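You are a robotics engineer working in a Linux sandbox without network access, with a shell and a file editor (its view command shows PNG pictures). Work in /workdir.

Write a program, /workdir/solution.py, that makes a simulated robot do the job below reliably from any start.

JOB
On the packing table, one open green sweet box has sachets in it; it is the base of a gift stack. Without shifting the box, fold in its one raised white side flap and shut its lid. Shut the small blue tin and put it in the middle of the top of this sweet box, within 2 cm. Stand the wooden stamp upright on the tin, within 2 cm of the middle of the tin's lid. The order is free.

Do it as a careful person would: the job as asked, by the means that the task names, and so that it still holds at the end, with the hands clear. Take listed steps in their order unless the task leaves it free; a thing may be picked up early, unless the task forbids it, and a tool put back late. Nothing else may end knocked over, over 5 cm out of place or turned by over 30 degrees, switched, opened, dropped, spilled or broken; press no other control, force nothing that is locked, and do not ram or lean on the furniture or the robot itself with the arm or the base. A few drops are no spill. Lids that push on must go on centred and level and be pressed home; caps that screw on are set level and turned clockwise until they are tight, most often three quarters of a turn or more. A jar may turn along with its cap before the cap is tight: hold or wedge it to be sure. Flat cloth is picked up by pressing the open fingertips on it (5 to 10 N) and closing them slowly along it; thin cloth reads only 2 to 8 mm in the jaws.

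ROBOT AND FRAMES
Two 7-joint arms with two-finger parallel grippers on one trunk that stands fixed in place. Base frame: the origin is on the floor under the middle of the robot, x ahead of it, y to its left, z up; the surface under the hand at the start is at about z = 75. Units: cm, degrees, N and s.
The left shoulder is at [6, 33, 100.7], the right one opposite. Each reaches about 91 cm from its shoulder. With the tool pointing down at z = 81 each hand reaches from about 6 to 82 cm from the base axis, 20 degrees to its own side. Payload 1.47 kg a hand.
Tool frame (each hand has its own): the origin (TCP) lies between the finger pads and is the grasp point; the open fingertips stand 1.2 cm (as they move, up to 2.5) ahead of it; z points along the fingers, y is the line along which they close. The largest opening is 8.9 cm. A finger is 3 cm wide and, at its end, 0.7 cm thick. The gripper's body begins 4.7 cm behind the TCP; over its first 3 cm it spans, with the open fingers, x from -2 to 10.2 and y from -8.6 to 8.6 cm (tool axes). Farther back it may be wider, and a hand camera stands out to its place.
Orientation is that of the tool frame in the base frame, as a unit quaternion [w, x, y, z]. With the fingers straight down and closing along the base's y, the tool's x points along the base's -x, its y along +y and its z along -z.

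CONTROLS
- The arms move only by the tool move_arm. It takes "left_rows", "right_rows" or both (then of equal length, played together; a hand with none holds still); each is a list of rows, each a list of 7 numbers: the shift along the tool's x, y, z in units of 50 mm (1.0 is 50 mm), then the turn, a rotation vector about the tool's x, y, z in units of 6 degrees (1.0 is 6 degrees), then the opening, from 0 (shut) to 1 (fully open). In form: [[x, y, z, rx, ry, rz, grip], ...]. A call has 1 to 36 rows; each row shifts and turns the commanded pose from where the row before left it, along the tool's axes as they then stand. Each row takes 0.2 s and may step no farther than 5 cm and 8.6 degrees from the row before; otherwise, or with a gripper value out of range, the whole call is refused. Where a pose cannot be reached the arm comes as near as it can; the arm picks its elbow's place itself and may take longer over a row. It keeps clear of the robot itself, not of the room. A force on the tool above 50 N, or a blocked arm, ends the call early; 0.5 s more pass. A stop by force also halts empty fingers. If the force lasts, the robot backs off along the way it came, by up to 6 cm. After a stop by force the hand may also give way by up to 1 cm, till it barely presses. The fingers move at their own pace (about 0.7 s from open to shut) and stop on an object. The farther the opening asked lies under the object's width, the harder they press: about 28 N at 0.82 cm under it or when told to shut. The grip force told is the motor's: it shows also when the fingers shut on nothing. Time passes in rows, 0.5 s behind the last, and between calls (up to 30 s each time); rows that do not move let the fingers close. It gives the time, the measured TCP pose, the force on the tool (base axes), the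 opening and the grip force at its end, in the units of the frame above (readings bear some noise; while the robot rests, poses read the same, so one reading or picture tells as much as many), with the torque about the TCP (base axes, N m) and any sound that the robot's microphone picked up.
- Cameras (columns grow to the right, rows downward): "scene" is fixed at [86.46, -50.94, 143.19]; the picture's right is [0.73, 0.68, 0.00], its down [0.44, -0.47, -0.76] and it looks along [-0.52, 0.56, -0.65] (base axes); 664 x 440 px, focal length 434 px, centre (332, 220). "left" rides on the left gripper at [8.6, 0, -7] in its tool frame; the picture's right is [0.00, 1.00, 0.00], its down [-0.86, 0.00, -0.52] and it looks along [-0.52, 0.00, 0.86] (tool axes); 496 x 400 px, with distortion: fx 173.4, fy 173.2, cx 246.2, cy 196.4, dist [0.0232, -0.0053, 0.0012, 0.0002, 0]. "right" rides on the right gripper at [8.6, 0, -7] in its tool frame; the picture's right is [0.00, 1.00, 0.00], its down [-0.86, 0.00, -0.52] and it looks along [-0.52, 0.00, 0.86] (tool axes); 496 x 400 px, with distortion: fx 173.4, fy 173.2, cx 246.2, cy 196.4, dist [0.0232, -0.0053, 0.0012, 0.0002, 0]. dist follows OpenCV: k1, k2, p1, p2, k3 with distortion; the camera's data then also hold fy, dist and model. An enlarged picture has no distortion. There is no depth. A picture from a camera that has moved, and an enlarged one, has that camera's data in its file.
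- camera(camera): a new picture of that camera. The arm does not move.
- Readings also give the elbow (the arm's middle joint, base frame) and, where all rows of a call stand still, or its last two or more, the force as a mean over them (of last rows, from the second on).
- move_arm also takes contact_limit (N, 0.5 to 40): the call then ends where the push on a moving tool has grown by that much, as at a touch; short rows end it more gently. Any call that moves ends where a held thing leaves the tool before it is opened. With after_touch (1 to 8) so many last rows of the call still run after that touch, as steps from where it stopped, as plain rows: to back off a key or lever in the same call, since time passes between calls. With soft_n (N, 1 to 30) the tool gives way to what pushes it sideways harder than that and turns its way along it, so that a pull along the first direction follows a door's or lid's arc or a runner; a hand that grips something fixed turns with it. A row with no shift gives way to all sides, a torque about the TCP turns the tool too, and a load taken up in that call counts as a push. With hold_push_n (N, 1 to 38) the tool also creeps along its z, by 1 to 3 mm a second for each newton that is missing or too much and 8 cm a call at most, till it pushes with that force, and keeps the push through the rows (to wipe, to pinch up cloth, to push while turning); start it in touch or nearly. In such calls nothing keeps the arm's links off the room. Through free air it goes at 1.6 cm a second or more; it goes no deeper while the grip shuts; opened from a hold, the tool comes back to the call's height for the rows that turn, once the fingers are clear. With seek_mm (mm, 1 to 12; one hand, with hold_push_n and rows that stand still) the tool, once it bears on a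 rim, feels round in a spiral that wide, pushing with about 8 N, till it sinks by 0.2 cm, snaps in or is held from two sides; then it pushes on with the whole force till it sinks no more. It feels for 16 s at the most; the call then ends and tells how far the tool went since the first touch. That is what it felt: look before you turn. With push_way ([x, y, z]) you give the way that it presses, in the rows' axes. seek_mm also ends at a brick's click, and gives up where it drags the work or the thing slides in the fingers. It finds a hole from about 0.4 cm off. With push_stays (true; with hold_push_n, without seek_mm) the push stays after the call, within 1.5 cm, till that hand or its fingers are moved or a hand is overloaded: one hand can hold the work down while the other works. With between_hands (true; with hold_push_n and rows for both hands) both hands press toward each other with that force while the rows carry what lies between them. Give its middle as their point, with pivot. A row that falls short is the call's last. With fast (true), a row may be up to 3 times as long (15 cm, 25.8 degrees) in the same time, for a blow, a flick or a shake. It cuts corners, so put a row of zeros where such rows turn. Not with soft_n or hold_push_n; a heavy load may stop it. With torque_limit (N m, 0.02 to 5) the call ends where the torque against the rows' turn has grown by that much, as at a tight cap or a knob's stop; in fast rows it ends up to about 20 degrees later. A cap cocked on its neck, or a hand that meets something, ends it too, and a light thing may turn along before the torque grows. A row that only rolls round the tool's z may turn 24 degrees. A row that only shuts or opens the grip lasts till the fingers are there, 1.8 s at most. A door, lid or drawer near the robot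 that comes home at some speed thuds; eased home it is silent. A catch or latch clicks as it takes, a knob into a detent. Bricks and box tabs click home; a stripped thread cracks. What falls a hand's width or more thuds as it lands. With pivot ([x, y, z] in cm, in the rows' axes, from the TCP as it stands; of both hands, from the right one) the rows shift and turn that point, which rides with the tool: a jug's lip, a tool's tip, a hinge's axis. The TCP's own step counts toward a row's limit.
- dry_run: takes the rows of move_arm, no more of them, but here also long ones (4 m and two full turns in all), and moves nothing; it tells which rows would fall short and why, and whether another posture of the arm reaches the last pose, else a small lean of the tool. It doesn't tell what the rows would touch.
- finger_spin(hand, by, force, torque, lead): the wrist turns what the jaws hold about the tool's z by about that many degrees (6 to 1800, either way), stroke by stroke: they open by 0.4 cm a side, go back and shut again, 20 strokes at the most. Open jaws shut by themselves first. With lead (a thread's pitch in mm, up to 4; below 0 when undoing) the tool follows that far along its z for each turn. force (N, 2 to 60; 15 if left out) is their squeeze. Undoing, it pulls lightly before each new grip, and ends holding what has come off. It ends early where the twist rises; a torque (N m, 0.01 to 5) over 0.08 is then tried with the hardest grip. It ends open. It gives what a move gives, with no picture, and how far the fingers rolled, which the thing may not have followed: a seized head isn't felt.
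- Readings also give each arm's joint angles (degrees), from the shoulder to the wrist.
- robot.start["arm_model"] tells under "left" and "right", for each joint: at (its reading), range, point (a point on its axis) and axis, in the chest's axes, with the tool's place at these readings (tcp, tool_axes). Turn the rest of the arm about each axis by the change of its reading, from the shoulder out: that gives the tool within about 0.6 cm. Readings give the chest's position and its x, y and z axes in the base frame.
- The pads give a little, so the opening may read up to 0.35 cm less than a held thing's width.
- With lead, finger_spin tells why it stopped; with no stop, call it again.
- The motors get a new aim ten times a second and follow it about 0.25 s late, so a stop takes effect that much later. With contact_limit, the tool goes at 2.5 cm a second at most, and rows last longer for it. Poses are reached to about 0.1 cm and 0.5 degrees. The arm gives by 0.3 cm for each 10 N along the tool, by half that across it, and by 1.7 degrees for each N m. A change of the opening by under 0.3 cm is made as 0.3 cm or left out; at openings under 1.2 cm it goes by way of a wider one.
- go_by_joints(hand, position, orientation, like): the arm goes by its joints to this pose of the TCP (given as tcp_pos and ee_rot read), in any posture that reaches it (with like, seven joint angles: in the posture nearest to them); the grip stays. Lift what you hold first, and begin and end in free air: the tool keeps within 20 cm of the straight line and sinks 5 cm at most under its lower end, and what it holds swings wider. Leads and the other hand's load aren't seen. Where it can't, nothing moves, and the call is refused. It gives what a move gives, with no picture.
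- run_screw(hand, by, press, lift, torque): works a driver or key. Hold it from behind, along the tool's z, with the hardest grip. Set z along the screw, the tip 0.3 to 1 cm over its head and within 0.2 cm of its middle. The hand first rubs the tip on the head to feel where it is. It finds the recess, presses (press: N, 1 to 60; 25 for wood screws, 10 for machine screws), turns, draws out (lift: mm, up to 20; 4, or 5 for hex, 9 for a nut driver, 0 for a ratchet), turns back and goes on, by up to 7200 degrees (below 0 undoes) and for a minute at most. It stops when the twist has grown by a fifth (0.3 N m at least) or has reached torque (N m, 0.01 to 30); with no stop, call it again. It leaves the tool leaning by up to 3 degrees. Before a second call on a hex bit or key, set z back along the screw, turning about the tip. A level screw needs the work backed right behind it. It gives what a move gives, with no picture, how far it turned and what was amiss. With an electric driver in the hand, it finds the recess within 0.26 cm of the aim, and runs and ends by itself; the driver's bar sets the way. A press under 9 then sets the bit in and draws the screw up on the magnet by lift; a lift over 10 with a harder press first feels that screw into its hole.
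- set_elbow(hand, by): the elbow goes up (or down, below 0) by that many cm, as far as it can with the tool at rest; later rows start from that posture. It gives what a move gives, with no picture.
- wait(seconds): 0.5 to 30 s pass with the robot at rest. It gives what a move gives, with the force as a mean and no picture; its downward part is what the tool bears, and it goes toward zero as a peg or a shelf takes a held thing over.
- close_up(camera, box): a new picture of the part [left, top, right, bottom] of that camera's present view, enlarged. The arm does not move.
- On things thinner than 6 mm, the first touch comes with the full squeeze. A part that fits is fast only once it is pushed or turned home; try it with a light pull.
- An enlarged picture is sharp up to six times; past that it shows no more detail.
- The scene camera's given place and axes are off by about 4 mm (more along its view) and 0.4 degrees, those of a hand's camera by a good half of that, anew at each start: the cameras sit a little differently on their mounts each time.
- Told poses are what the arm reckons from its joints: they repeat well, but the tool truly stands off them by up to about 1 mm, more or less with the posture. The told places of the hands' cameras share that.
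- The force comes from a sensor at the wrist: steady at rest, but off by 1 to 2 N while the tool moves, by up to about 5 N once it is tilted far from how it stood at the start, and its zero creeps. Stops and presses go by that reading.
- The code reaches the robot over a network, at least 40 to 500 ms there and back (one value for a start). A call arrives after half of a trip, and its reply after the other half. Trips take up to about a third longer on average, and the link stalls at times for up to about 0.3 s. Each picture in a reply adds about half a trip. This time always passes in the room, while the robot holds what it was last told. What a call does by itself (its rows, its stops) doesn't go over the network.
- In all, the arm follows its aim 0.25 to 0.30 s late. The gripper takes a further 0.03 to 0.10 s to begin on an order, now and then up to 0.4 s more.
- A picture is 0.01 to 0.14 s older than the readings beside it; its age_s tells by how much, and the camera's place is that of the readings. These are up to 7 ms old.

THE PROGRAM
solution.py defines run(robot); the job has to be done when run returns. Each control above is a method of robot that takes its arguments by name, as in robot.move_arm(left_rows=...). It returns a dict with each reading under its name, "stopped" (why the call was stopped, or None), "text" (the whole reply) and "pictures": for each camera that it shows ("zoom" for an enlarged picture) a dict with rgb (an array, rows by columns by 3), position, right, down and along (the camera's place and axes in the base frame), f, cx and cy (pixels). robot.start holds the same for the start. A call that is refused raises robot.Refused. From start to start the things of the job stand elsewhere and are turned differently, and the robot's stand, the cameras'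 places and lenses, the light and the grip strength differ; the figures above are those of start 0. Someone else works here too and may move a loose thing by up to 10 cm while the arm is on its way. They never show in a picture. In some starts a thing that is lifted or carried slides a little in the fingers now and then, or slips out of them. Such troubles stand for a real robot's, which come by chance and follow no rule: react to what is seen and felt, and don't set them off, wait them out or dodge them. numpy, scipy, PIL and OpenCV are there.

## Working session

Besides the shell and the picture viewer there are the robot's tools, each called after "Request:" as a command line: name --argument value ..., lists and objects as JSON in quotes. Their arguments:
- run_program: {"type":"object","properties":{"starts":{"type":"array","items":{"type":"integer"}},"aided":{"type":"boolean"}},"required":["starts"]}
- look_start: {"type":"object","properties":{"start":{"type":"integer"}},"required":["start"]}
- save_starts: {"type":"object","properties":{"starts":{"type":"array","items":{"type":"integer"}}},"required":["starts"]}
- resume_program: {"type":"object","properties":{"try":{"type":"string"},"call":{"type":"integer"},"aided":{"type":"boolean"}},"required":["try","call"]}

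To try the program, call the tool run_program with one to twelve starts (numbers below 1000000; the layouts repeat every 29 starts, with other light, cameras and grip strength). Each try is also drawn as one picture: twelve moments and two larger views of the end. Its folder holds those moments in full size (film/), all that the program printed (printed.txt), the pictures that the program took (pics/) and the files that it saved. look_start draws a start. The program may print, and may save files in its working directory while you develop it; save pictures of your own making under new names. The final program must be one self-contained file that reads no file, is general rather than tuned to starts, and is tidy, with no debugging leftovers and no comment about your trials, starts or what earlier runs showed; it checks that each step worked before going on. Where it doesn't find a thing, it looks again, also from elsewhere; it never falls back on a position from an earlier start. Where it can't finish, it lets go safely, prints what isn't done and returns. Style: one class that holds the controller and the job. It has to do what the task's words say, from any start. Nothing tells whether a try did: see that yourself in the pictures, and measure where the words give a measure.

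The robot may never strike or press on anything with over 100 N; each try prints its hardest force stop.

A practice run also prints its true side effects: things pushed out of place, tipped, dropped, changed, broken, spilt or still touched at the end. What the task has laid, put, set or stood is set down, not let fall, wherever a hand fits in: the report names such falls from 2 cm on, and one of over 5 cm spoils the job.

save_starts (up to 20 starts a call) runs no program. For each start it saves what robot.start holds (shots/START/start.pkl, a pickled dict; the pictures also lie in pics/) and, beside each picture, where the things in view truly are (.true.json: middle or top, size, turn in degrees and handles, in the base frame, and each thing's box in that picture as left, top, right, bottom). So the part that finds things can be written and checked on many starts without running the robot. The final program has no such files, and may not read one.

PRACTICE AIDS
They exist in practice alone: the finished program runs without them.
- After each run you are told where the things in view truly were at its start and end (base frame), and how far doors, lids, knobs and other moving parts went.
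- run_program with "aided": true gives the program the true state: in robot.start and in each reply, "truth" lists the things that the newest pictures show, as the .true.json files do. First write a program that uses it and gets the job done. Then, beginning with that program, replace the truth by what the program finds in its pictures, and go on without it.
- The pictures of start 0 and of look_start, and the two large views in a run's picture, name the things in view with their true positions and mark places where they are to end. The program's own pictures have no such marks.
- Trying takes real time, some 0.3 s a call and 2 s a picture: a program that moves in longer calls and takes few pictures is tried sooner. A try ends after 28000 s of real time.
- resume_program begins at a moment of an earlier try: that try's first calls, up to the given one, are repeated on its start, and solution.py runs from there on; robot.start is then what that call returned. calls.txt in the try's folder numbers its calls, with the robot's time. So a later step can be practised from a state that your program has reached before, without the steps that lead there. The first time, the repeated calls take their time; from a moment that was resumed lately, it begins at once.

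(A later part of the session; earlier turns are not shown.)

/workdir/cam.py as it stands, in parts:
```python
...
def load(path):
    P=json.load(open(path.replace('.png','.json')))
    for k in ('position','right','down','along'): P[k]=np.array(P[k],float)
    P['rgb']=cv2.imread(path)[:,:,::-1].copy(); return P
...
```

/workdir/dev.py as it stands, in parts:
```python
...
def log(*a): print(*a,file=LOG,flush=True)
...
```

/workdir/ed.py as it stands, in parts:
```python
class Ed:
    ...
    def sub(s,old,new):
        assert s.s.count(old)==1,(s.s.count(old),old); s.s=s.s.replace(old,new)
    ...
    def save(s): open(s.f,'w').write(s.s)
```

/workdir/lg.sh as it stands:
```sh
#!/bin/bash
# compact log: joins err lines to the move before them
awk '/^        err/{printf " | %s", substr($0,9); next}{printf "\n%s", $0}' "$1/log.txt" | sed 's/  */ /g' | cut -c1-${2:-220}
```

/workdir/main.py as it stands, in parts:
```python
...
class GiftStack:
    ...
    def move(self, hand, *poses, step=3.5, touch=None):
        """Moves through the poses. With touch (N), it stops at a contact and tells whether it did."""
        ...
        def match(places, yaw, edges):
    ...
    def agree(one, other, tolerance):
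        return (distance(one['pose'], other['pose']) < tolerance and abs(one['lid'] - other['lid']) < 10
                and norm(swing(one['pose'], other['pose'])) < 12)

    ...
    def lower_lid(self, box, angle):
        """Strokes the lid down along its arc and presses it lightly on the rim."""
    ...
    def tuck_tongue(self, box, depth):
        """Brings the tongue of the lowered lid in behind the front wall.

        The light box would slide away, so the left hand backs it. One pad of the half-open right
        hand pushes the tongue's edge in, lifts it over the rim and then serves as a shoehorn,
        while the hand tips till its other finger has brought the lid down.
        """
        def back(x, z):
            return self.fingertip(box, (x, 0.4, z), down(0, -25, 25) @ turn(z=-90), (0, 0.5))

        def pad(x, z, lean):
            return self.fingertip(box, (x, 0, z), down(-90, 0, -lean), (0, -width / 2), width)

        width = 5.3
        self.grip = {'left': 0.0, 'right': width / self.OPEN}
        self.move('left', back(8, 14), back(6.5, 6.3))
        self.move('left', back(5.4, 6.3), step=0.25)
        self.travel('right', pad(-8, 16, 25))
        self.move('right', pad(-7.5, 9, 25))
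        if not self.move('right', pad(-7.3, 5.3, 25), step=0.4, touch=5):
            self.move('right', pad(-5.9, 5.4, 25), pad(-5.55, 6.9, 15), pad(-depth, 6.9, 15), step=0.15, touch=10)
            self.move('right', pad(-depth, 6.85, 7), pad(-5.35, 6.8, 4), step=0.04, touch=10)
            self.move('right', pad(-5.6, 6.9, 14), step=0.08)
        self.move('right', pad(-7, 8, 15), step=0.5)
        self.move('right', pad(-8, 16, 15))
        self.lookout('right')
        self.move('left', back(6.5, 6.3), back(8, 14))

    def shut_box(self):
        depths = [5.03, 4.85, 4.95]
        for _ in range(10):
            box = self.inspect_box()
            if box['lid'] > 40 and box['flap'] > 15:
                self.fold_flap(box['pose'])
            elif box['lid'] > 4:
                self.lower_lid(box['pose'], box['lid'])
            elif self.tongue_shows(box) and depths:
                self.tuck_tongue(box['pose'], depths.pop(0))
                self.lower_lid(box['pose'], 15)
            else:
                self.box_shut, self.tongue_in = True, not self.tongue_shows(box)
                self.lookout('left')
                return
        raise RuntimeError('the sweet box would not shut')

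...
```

```bash
cd /workdir && cat > berr.py <<'E'
import sys,re,glob,numpy as np
for d in sorted(glob.glob(sys.argv[1])):
    L=open(d+'/log.txt').read().split('\n')
    import json,pickle
    sh=pickle.load(open(d+'/shots.pkl','rb'))
    tr={s['n']:s['truth'].get('packed sweet box') for s in sh}
    out=[]
    for l in L:
        m=re.match(r'(\d+)\s+(left|right) box \[([^\]]*)\] yaw (-?\d+) tilt 0 lid ([-0-9.]+)',l)
        if m and tr.get(int(m[1])):
            t=tr[int(m[1])]; p=np.array([float(x) for x in m[3].split()]); a=np.radians(float(m[4]))
            e=p-np.array(t['centre']); out.append('%s%.0f:(%.1f,%.1f)'%(m[2][0],float(m[5]),e[0]*np.cos(a)+e[1]*np.sin(a),-e[0]*np.sin(a)+e[1]*np.cos(a)))
    print(d[5:],' '.join(out))
E
python3 berr.py 'runs/01[89]*'; ./lg.sh runs/019*34 200 | sed -n '20,66p'
```

```text
018_start12 l66:(-0.2,0.1) l66:(-0.1,-0.1) l66:(-0.1,-0.1) l1:(-0.1,-0.1) l0:(-0.1,-0.1) l0:(-0.1,0.0) l0:(0.1,-0.0)
018_start16 l66:(-0.0,-0.1) l66:(0.1,-0.1) l66:(0.1,-0.1) l1:(0.0,-0.2) l0:(0.0,-0.2) l0:(0.1,-0.1) r0:(0.1,0.1)
018_start22 l66:(0.0,-0.4) l66:(0.2,-0.4) l65:(0.2,-0.4) l1:(0.2,-0.5) l0:(0.1,-0.6) l0:(0.3,-0.4) l0:(0.3,0.1)
018_start27 l66:(-0.0,-0.1) l66:(-0.0,-0.1) l66:(-0.0,-0.1) l0:(0.0,-0.1) l0:(0.1,-0.0) l0:(0.0,-0.1) l0:(-0.0,-0.1)
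018_start3 l66:(-0.3,0.1) l66:(-0.2,-0.0) l66:(-0.3,0.0) l1:(-0.2,0.1) l0:(-0.1,-0.1) l0:(-0.1,0.0) l0:(-0.0,-0.1)
018_start4 l65:(-0.1,0.3) l65:(-0.0,0.2) l65:(-0.0,0.2) l1:(-0.0,0.3) l0:(-0.1,0.8) l0:(-0.0,0.3) l0:(-0.1,0.0)
019_start34 l66:(0.0,0.1) l66:(0.0,0.1) l66:(0.0,0.1) l0:(0.0,0.1) l1:(0.0,0.0) l-1:(0.0,0.1) l0:(0.0,0.0) l0:(-0.1,0.1) l0:(-0.1,-0.1)
019_start35 l65:(-0.0,0.2) l65:(0.2,0.2) l65:(0.1,0.2) l1:(0.1,0.2) l-1:(0.1,0.3) l0:(0.0,0.8) l0:(0.1,0.3) r0:(0.1,0.1)
019_start36 l66:(-0.2,0.3) l66:(-0.3,0.1) l66:(-0.3,0.1) l1:(-0.1,0.3) l-1:(-0.3,0.2) l0:(-0.1,0.3) l0:(-0.2,0.3) l0:(0.3,-1.9) l0:(-0.3,0.2) l0:(-0.1,0.0)
019_start37 l66:(0.2,-0.4) l66:(0.3,-0.2) l66:(0.3,-0.2) l0:(0.2,-0.2) l-1:(0.3,-0.2) l0:(0.2,-0.5) l0:(0.2,-0.2) l0:(0.1,0.2)
019_start38 l66:(0.0,-0.4) l66:(0.1,-0.5) l66:(0.1,-0.5) l0:(0.3,-0.5) l2:(0.3,-0.4) l0:(0.1,-0.5) l0:(0.2,-0.4) l0:(0.4,0.3)
019_start39 l66:(-0.2,0.4) l66:(-0.2,0.3) l66:(-0.2,0.3) l1:(-0.2,0.3) l-0:(-0.2,0.3) l0:(-0.1,0.4) l0:(-0.3,0.3) l0:(-0.4,-0.2)
019_start40 l66:(-0.4,0.0) l67:(-0.4,-0.2) l67:(-0.5,-0.2) l9:(-0.5,-0.2) l0:(-0.2,-0.0) l0:(-0.3,-0.1) l3:(-0.3,-0.1) l0:(-0.4,0.0) l0:(-0.3,0.0) l0:(0.3,-0.2)
019_start42 l66:(-0.1,-0.3) l66:(0.0,-0.2) l66:(0.0,-0.2) l0:(0.0,-0.2) l-1:(0.0,-0.2) l0:(0.0,-0.4) l0:(0.0,-0.2) l0:(0.0,-0.2) l0:(0.1,-0.0)
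17 left box [50.7 17.4 78.3] yaw 22 tilt 0 lid 65.7 q 0.87 flap 0 err 0.07
== lower_lid 65.6841217950939
18 l 26.6 [55.1, 19.14, 92.42] F [0.1, 0.2, 0.3] w 0.0 q 15 10 1..-142 
19 l 31.1 [49.6, 16.88, 86.65] F [0.1, -0.2, 0.1] w 0.0 q 18 7 3..-137 lid=16.6
20 l 39.1 [49.26, 16.81, 84.27] F [-0.2, -0.1, 1.4] w 0.0 q 17 9 3..-137 TOUCH lid=0.5 tuck=73.6
21 l 40.1 [49.18, 16.73, 88.12] F [0.2, -0.1, -0.3] w 0.0 q 17 5 4..-138 lid=1.0 tuck=61.4
22 l 42.1 [46.16, 15.45, 101.98] F [0.5, -0.3, 0.2] w 0.0 q 19 -17 10..-121 
23 left box [50.7 17.4 78.3] yaw 22 tilt 0 lid 0.4 q 0.73 flap 0 err 0.08
 tongue_shows True
== tuck_tongue 5.03
24 l 47.2 [57.61, 21.54, 83.13] F [-0.3, -0.2, 0.0] w 0.0 q 1 32 -0..-91 
25 l 48.8 [56.65, 21.12, 83.04] F [0.2, 0.0, -0.1] w 0.0 q 1 30 0..-91 
26 r 52.4 [44.65, 14.93, 94.09] F [-0.1, 0.3, 0.0] w 5.27 q 54 16 0..-42 
27 r 53.6 [45.06, 15.16, 87.17] F [0.2, 0.0, 0.1] w 5.27 q 56 23 -4..-38 
28 r 56.2 [45.19, 15.12, 83.49] F [-0.1, 0.3, 0.0] w 5.27 q 57 27 -5..-35 
29 r 61.8 [47.93, 16.31, 84.86] F [-1.4, -0.3, -0.2] w 5.31 q 48 33 4..-50 heard: thud lid=14.0 tuck=2.3 box=(50.8,17.4,78.3,-68.0,0)
30 r 66.6 [48.19, 16.38, 84.6] F [-0.2, 0.9, 4.3] w 5.35 q 44 39 8..-57 lid=10.1 tuck=12.0 box=(50.8,17.3,78.3,-68.0,0)
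31 r 69.4 [47.16, 15.96, 84.36] F [0.0, 0.3, -0.2] w 5.27 q 47 32 5..-50 lid=1.1 tuck=59.8
32 r 70.8 [46.06, 15.48, 85.95] F [-0.4, -0.2, -0.3] w 5.27 q 48 28 4..-49 
33 r 72.0 [45.12, 15.1, 93.74] F [0.0, 0.1, -0.4] w 5.27 q 48 21 6..-51 
34 r 75.6 [39.95, -19.9, 108.14] F [0.1, 0.4, 0.1] w 8.88 q 41 -38 -11..-143 
35 l 77.0 [59.0, 22.11, 90.75] F [-0.1, -0.2, -0.3] w 0.0 q -1 28 -0..-86 
== lower_lid
36 l 80.6 [49.81, 16.96, 87.92] F [-0.1, -0.2, 0.1] w 0.0 q 10 6 10..-137 
37 l 81.8 [49.6, 16.95, 86.52] F [0.3, -0.1, -0.1] w 0.0 q 10 7 10..-136 
38 l 89.1 [49.34, 16.84, 84.28] F [-0.2, 0.3, 1.3] w 0.0 q 10 9 11..-136 TOUCH lid=0.5 tuck=74.1
39 l 90.2 [49.07, 16.83, 88.08] F [-0.4, 0.6, -0.5] w 0.0 q 10 4 11..-137 lid=1.0 tuck=61.1
40 l 92.2 [46.09, 15.48, 102.01] F [0.0, 0.1, 0.0] w 0.0 q 13 -18 16..-123 
41 left box [50.8 17.3 78.3] yaw 22 tilt 0 lid 0.6 q 0.73 flap 0 err 0.04
 tongue_shows True
== tuck_tongue 4.85
42 l 97.4 [57.67, 21.34, 83.15] F [0.0, 0.1, 0.3] w 0.0 q -4 32 5..-89 
43 l 99.0 [56.64, 21.12, 83.02] F [0.2, -0.1, 0.2] w 0.0 q -4 30 5..-90 
44 r 102.5 [44.7, 14.89, 94.11] F [-0.1, 0.2, 0.1] w 5.27 q 46 16 9..-39 box=(50.8,17.2,78.3,-68.0,0)
45 r 103.5 [45.16, 15.07, 87.28] F [-0.3, 0.2, 0.8] w 5.27 q 46 23 7..-34 
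46 r 106.2 [45.39, 15.03, 83.41] F [-0.2, 0.5, 0.4] w 5.27 q 48 27 5..-30 
47 r 111.8 [48.06, 16.3, 84.81] F [-1.4, -0.8, 0.1] w 5.31 q 40 34 13..-46 heard: thud lid=14.6 tuck=0.7 box=(50.8,17.3,78.3,-68.0,0)
48 r 117.6 [48.13, 16.2, 84.33] F [0.3, -0.4, 0.3] w 5.31 q 38 40 17..-54 lid=6.6 tuck=5.3 box=(50.7,17.1,78.3,-67.0,0)
49 r 120.4 [47.5, 15.9, 84.7] F [-0.1, -0.1, 0.2] w 5.27 q 39 33 14..-47 lid=6.5 box=(50.6,17.1,78.3,-67.0,0)
50 r 121.8 [46.09, 15.43, 85.85] F [-0.2, 0.1, -0.2] w 5.27 q 40 29 14..-45 
51 r 123.1 [45.13, 15.05, 93.94] F [-0.2, 0.1, 0.2] w 5.27 q 39 22 16..-48 
52 r 126.7 [40.13, -20.02, 108.02] F [0.2, 0.0, 0.1] w 8.88 q 32 -37 -5..-148 
53 l 128.1 [59.15, 22.09, 90.85] F [0.0, 0.3, -0.4] w 0.0 q -5 29 5..-84 
== lower_lid
54 l 131.7 [49.82, 16.85, 87.8] F [0.0, 0.3, 0.4] w 0.0 q 5 6 16..-136 
55 l 132.7 [49.71, 16.89, 86.6] F [0.3, 0.1, 0.0] w 0.0 q 5 7 16..-136 
56 l 140.3 [49.35, 16.74, 84.2] F [0.0, 0.3, 0.6] w 0.0 q 5 9 16..-135 TOUCH heard: thud, thud lid=-0.0 tuck=9.9
```

```bash
cd /workdir && ./lg.sh runs/019*36 200 | sed -n '/== shut_tin/,$p' | head -60;  ./lg.sh runs/019*42 200 | sed -n '/== transfer tin/,$p' | head -50
```

```text
== shut_tin
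46 l 105.1 [33.93, 47.96, 108.14] F [0.2, -0.1, 0.0] w 8.88 q 19 -49 -29..-146 
47 dry r every row is in reach
48 r 109.2 [54.46, -12.07, 90.98] F [0.0, 0.1, 0.3] w 8.88 q 20 14 4..-64 
49 right tin [ 54.1 -11.8 75.7] yaw -2 tilt 0 lid 49.7 q 0.90 err 0.22
50 r 112.8 [53.0, -11.7, 84.88] F [0.3, 0.2, 0.4] w 0.0 q 20 17 4..-62 
51 r 116.0 [56.6, -11.84, 79.85] F [0.2, 0.1, 0.5] w 0.0 q 19 27 4..-64 tinlid=6.4
52 r 121.5 [56.72, -11.85, 79.14] F [0.0, 0.2, 1.3] w 0.0 q 19 28 4..-63 TOUCH heard: click tinlid=-0.0 tin=(54.4,-11.8,75.7,88.0,0)
53 r 122.5 [56.6, -11.9, 82.08] F [0.2, 0.4, 0.2] w 0.0 q 19 25 4..-63 
54 r 123.8 [54.48, -12.01, 90.97] F [0.1, 0.2, 0.1] w 8.88 q 19 14 5..-63 
55 right tin [ 54.3 -11.7 75.7] yaw -2 tilt 0 lid 0.0 q 0.86 err 0.15
== take_stock
56 right tin [ 54.3 -11.7 75.7] yaw -2 tilt 0 lid 0.0 q 0.86 err 0.14
57 right stamp [ 72.5 -26.3 78.9] yaw -1 tilt 0 lid 0.0 q 0.93 err 0.39
57 right box None
58 r 128.4 [34.05, -48.04, 107.93] F [0.5, 0.5, 0.2] w 8.88 q 7 -44 -23..-154 
59 l 131.9 [52.8, 15.13, 101.99] F [0.3, 0.1, 0.5] w 8.88 q 38 -6 -11..-125 
60 left box [57.5 16.8 78.3] yaw 19 tilt 0 lid 0.0 q 0.71 flap 0 err 0.32
== transfer tin
61 dry l every row is in reach
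 plan left grasp yaw 88 tilt 0 release yaw -251 tilt 0 cpu 0.2
62 l 136.0 [54.14, -11.67, 89.01] F [0.1, 0.5, -0.4] w 8.88 q 48 42 -7..-52 
63 left tin [ 54.3 -11.9 75.7] yaw -2 tilt 0 lid 0.0 q 0.86 err 0.10
64 l 137.8 [54.36, -11.88, 82.68] F [-0.1, 0.0, 0.5] w 8.88 q 47 46 -6..-52 
65 left tin [ 54.4 -11.8 75.7] yaw -2 tilt 0 lid 0.0 q 0.86 err 0.05
66 l 141.3 [54.41, -11.89, 77.88] F [0.2, 0.1, 1.0] w 8.88 q 46 50 -5..-52 TOUCH tin=(47.9,-17.3,75.7,88.0,0)
!! the fingers met something on their way to the tin
== let_go
67 l 142.2 [54.41, -11.89, 77.88] F [0.5, 0.0, 0.7] w 8.88 q 46 50 -5..-52 
68 l 144.1 [54.39, -11.82, 89.87] F [-0.2, 0.4, 0.2] w 8.88 q 46 42 -5..-51 
69 l 145.0 [54.39, -11.84, 89.86] F [-0.1, 0.2, 0.4] w 8.88 q 46 42 -5..-51 
70 r 145.9 [34.04, -48.01, 107.94] F [0.3, 0.3, 0.4] w 8.88 q 7 -44 -23..-153 
== take_stock
71 weak1 tin [ 53.5 -12. 75.7] yaw -7 tilt 0 lid 0.0 q 0.19 err 7.73
71 weak8 tin [ 47.7 -17.3 75.7] yaw -2 tilt 0 lid 0.0 q 0.76 err 0.19
71 left tin [ 47.7 -17.3 75.7] yaw -2 tilt 0 lid 0.0 q 0.76 err 0.19
71 left stamp None
72 right stamp [ 72.8 -26. 78.9] yaw -1 tilt 0 lid 0.0 q 0.92 err 0.51
73 left box [58.6 14.9 78.3] yaw 17 tilt 0 lid 0.0 q 0.55 flap 0 err 1.87
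74 l 150.7 [52.78, 15.16, 102.02] F [0.2, -0.3, 0.4] w 8.88 q 33 -6 -7..-126 
75 left box [57.5 16.7 78.3] yaw 19 tilt 0 lid 0.0 q 0.70 flap 0 err 0.36
== transfer tin
76 dry l every row is in reach
 plan left grasp yaw 88 tilt 45 release yaw -251 tilt 45 cpu 0.2
77 l 155.5 [48.11, -8.78, 86.04] F [-0.4, 0.3, 0.1] w 8.88 q 33 22 4..-115 
78 left tin [ 47.8 -17.2 75.7] yaw -2 tilt 0 lid 0.0 q 0.86 err 0.17
79 l 157.2 [47.88, -13.29, 81.57] F [-0.3, 0.4, 0.2] w 8.88 q 36 31 7..-117 
80 left tin [ 47.8 -17.1 75.7] yaw -2 tilt 0 lid 0.0 q 0.84 err 0.19
81 l 160.6 [47.72, -17.19, 77.64] F [-0.9, 0.4, 0.4] w 8.88 q 40 40 6..-119 
82 l 162.5 [47.73, -17.18, 77.61] F [-0.5, 0.0, 0.4] w 7.2 q 40 40 6..-119 tin=(47.7,-17.3,75.7,87.0,0)
== carry left tin
83 l 167.6 [44.13, 5.31, 83.08] F [-0.6, 0.3, -0.3] w 7.2 q 25 7 2..-131 tin=(44.2,5.2,80.5,100.0,4)
84 inhand tin [44.1 5.3 80.7] yaw 10 tilt 9 lid 0.0 q 0.84 err 0.19
 SLID [ 0.56 -0.02 -0.11] [ 0. -9. 0.]
85 l 171.7 [57.56, 16.48, 86.36] F [-0.4, -0.1, 0.1] w 7.2 q 16 14 -7..-108 tin=(57.5,16.8,83.8,109.0,5)
86 inhand tin [57.5 16.8 84. ] yaw 19 tilt 0 lid 0.0 q 0.86 err 0.16
87 l 172.9 [57.49, 16.45, 85.91] F [-0.6, 0.0, -0.9] w 7.2 q 16 15 -6..-109 tin=(57.4,16.7,83.3,109.0,5)
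88 l 175.3 [57.52, 16.39, 85.39] F [0.0, 0.4, -0.4] w 7.2 q 16 15 -6..-110 TOUCH tin=(57.5,16.7,82.8,109.0,4)
89 l 176.4 [57.52, 16.38, 85.4] F [-0.1, 0.2, 0.2] w 8.88 q 16 15 -6..-110 tin=(57.5,16.7,82.4,109.0,0)
90 l 178.7 [55.14, 23.08, 95.15] F [-0.4, 0.3, 0.0] w 8.88 q 11 0 -11..-101 
== transfer tin
61 dry l every row is in reach
 plan left grasp yaw 84 tilt 0 release yaw -256 tilt 0 cpu 0.2
62 l 150.1 [52.52, -11.65, 89.09] F [-0.3, 0.0, -0.2] w 8.88 q 50 39 -10..-56 
63 left tin [ 52.5 -11.7 75.7] yaw -6 tilt 0 lid 0.0 q 0.88 err 0.09
64 l 152.4 [52.53, -11.75, 82.66] F [0.0, 0.2, 0.4] w 8.88 q 50 43 -8..-56 
65 left tin [ 52.4 -11.7 75.7] yaw -6 tilt 0 lid 0.0 q 0.89 err 0.06
66 l 156.2 [52.45, -11.75, 77.12] F [-0.3, 0.1, 0.2] w 8.88 q 49 48 -8..-56 
67 l 158.3 [52.44, -11.73, 77.19] F [0.3, -0.1, 1.0] w 7.2 q 49 47 -7..-56 tin=(52.5,-11.7,75.7,84.0,0)
== carry left tin
68 l 160.3 [49.69, -7.77, 80.35] F [0.2, -0.1, 0.0] w 0.0 q 52 36 -10..-56 stopped in row 6 (left hand): the held thing left the tool; the commanded pose is now the tin=(52.0,-10.8,75.7,85.0,0)
!! the load slipped out of the left hand
!! the load slipped out of the left hand
== let_go
69 l 162.5 [49.65, -7.72, 92.41] F [0.1, -0.1, 0.0] w 0.0 q 51 27 -10..-54 
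70 l 164.2 [49.65, -7.71, 92.35] F [0.0, -0.3, -0.1] w 8.88 q 51 27 -10..-54 
71 r 165.3 [34.16, -48.09, 107.76] F [-0.1, 0.2, 0.5] w 8.88 q 23 -50 -32..-145 
== take_stock
72 weak1 tin [49.7 -7.7 78.9] yaw -4 tilt 0 lid 0.0 q 0.15 err 5.02
72 left tin [ 52.1 -10.9 75.7] yaw -5 tilt 0 lid 0.0 q 0.89 err 0.12
73 left stamp [ 66.2 -13.5 78.9] yaw -6 tilt 0 lid 0.0 q 0.95 err 0.15
74 left box None
75 l 171.1 [54.1, 12.21, 101.98] F [-0.3, 0.7, 0.3] w 8.88 q 40 -2 -12..-129 
76 left box [58.9 13.5 78.3] yaw 14 tilt 0 lid 0.0 q 0.69 flap 0 err 0.23
== transfer tin
77 dry l every row is in reach
 plan left grasp yaw 85 tilt 0 release yaw -256 tilt 0 cpu 0.1
78 l 175.9 [52.12, -10.92, 89.11] F [-0.1, 0.3, 0.1] w 8.88 q 51 37 -10..-55 
79 left tin [ 52.1 -10.9 75.7] yaw -5 tilt 0 lid 0.0 q 0.88 err 0.12
80 l 178.2 [52.11, -10.85, 82.59] F [-0.5, 0.1, 0.2] w 8.88 q 51 41 -10..-56 
81 left tin [ 52.1 -10.9 75.7] yaw -5 tilt 0 lid 0.0 q 0.89 err 0.11
82 l 181.9 [52.08, -10.93, 77.12] F [0.1, 0.0, 0.2] w 8.88 q 51 46 -9..-56 
83 l 183.8 [52.07, -10.94, 77.15] F [-0.8, 0.4, 1.4] w 7.2 q 51 46 -9..-56 tin=(52.1,-10.9,75.7,85.0,0)
== carry left tin
84 l 187.3 [45.64, 2.6, 80.29] F [-0.2, 0.1, -0.3] w 7.2 q 52 20 -14..-54 tin=(45.6,2.7,78.8,93.0,0)
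85 pic tin=(45.7,2.7,78.8,93.0,0)
85 inhand tin [45.8 2.7 78.7] yaw 3 tilt 1 lid 0.0 q 0.89 err 0.09
86 l 191.9 [58.95, 13.49, 85.35] F [0.1, 0.0, -0.6] w 7.2 q 39 27 -21..-63 tin=(58.9,13.6,83.4,104.0,0)
87 inhand tin [59. 13.7 83.3] yaw 14 tilt 1 lid 0.0 q 0.88 err 0.10
88 l 193.7 [58.92, 13.54, 84.99] F [-0.1, 0.0, -0.7] w 7.2 q 39 27 -21..-63 tin=(58.9,13.6,83.1,104.0,0)
89 l 196.6 [58.83, 13.51, 84.3] F [0.1, 0.2, 0.5] w 7.2 q 39 27 -21..-63 TOUCH tin=(58.9,13.6,82.4,104.0,0)
90 l 197.9 [58.83, 13.51, 84.3] F [0.0, 0.3, -0.1] w 8.88 q 39 27 -21..-63 tin=(58.8,13.6,82.4,104.0,0)
91 l 200.4 [58.78, 13.59, 96.3] F [0.0, 0.2, -0.3] w 8.88 q 38 19 -21..-60 
== take_stock
92 left tin [59. 13.5 82.4] yaw 14 tilt 0 lid 0.0 q 0.88 err 0.19
92 left stamp None
93 right stamp [ 66. -13.5 78.9] yaw -6 tilt 0 lid 0.0 q 0.95 err 0.16
94 left box [58.9 13.7 78.3] yaw 13 tilt 0 lid 0.0 q 0.65 flap 0 err 0.11
== transfer stamp
95 l 207.0 [34.09, 48.02, 108.03] F [-0.1, 0.4, 0.1] w 8.88 q 28 -52 -34..-141 
```

```bash
cd /workdir && cat ed.py job_box.py; for s in 35 36 37 38 39 42; do echo == $s; ./lg.sh runs/019*start$s 200 | sed -n '/== tuck/,/== lower/p' | sed -n '3p;7,9p'; done
```

```text
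class Ed:
    def __init__(s,f): s.f=f; s.s=open(f).read()
    def sub(s,old,new):
        assert s.s.count(old)==1,(s.s.count(old),old); s.s=s.s.replace(old,new)
    def between(s,a,b,new):
        i=s.s.index(a); j=s.s.index(b,i); s.s=s.s[:i]+new+s.s[j:]
    def save(s): open(s.f,'w').write(s.s)
def JOB(d):
    for h in d.SIDE: d.lookout(h)
    d.shut_box()
== 35
26 l 51.0 [61.03, 13.87, 83.14] F [0.2, 0.3, 0.9] w 0.0 q 18 42 -14..-90 box=(54.8,10.5,78.3,-73.0,0)
30 r 64.0 [51.91, 9.89, 84.79] F [-1.9, -0.9, -0.2] w 5.31 q 39 30 7..-50 heard: thud lid=14.5 tuck=1.6
31 r 68.9 [52.17, 9.93, 84.32] F [-0.2, -0.1, 2.1] w 5.36 q 35 36 11..-57 lid=7.2 tuck=4.9 box=(54.7,10.5,78.3,-73.0,0)
32 r 71.8 [51.44, 9.69, 84.67] F [0.1, -0.7, -0.1] w 5.28 q 38 29 8..-50 lid=6.6 tuck=5.3
== 36
25 l 51.6 [63.98, 20.17, 83.11] F [-0.5, 0.3, 0.2] w 0.0 q 11 47 -15..-93 box=(57.8,16.7,78.3,-72.0,0)
29 r 65.0 [54.98, 15.97, 84.89] F [-1.1, -0.4, 0.5] w 5.32 q 39 42 11..-50 heard: thud lid=14.7 tuck=2.7 box=(57.9,16.7,78.3,-72.0,0)
30 r 70.1 [55.06, 16.05, 84.15] F [0.2, 0.2, 0.3] w 5.28 q 37 51 14..-56 lid=5.2 tuck=5.9 box=(57.7,16.6,78.3,-72.0,0)
31 r 73.2 [54.57, 15.76, 84.76] F [0.2, 0.1, 0.2] w 5.28 q 38 42 12..-50 tuck=6.0 box=(57.8,16.7,78.3,-72.0,0)
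== 37
29 l 56.3 [63.79, 21.33, 83.06] F [0.5, 0.4, -0.3] w 0.0 q 11 45 -17..-92 
33 r 71.2 [54.91, 16.71, 84.75] F [-1.1, -0.4, -0.2] w 5.33 q 45 42 3..-56 heard: thud lid=14.8 tuck=6.2 box=(57.7,18.0,78.3,-69.0,0)
34 r 76.1 [55.24, 16.8, 84.28] F [0.3, -0.2, 0.7] w 5.33 q 42 52 6..-61 lid=6.6 tuck=5.3 box=(57.6,18.0,78.3,-69.0,0)
35 r 79.2 [54.46, 16.54, 84.68] F [0.3, 0.2, -0.3] w 5.28 q 44 42 4..-56 lid=6.5 box=(57.6,18.0,78.3,-70.0,0)
== 38
28 l 61.7 [56.71, 22.45, 83.06] F [-0.1, -0.1, 0.2] w 0.0 q 12 31 -16..-96 
32 r 76.1 [48.05, 17.54, 84.82] F [-0.8, -0.7, 0.1] w 5.32 q 39 36 16..-45 heard: thud lid=15.0 tuck=0.2 box=(50.6,19.1,78.3,-67.0,0)
33 r 81.2 [48.21, 17.57, 84.39] F [0.7, 0.3, 0.5] w 5.32 q 37 43 19..-53 lid=7.2 tuck=5.1 box=(50.5,19.0,78.3,-67.0,0)
34 r 84.2 [47.65, 17.32, 84.69] F [0.4, 0.3, -0.4] w 5.29 q 38 36 16..-46 
== 39
26 l 49.2 [54.63, 21.11, 83.16] F [0.2, 0.2, -0.5] w 0.0 q 17 29 -19..-97 box=(48.7,17.1,78.3,-68.0,0)
30 r 62.0 [45.92, 16.4, 84.82] F [-1.3, -0.1, 0.3] w 5.31 q 49 31 5..-47 heard: thud lid=14.9 tuck=2.1 box=(48.8,17.1,78.3,-68.0,0)
31 r 66.8 [46.17, 16.46, 84.4] F [0.4, 0.6, 1.4] w 5.35 q 45 37 8..-54 lid=8.0 tuck=4.7 box=(48.7,17.1,78.3,-69.0,0)
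32 r 69.6 [45.34, 16.21, 84.63] F [0.3, 0.3, 0.1] w 5.27 q 48 31 5..-47 lid=6.7 tuck=5.3 box=(48.6,17.1,78.3,-69.0,0)
== 42
25 l 56.6 [65.26, 16.42, 83.02] F [0.0, -0.9, -0.4] w 0.0 q 13 52 -14..-91 
29 r 71.1 [55.86, 12.83, 84.79] F [-1.4, 0.0, 0.5] w 5.33 q 47 39 -4..-54 heard: thud lid=14.5 tuck=4.0
30 r 76.4 [56.24, 12.88, 84.25] F [0.1, 0.1, 0.9] w 5.33 q 43 47 0..-60 lid=6.4 tuck=5.4
31 r 79.8 [55.42, 12.79, 84.73] F [-0.2, 0.3, 0.3] w 5.28 q 46 38 -3..-54 
```

```bash
cd /workdir && python3 - <<'E'
from ed import Ed
e=Ed('main.py')
e.sub("""        depths = [5.03, 4.85, 4.95]
""","""        depths, backed = [4.9, 4.8, 5.0], None
""")
e.sub("""                self.tuck_tongue(box['pose'], depths.pop(0))
                self.lower_lid(box['pose'], 15)
""","""                backed = backed if backed and self.agree(backed, box, 0.7) else box
                self.tuck_tongue(backed['pose'], depths.pop(0))
                self.lower_lid(backed['pose'], 15)
""")
e.sub("self.move('left', back(5.4, 6.3), step=0.25)","self.move('left', back(5.42, 6.3), step=0.25)")
e.save()
E
sed -i 's/back(5.42, 6.3)/back(5.4, 6.3)/' main.py
cat main.py dev.py > solution.py
```

```text
(no output)
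```

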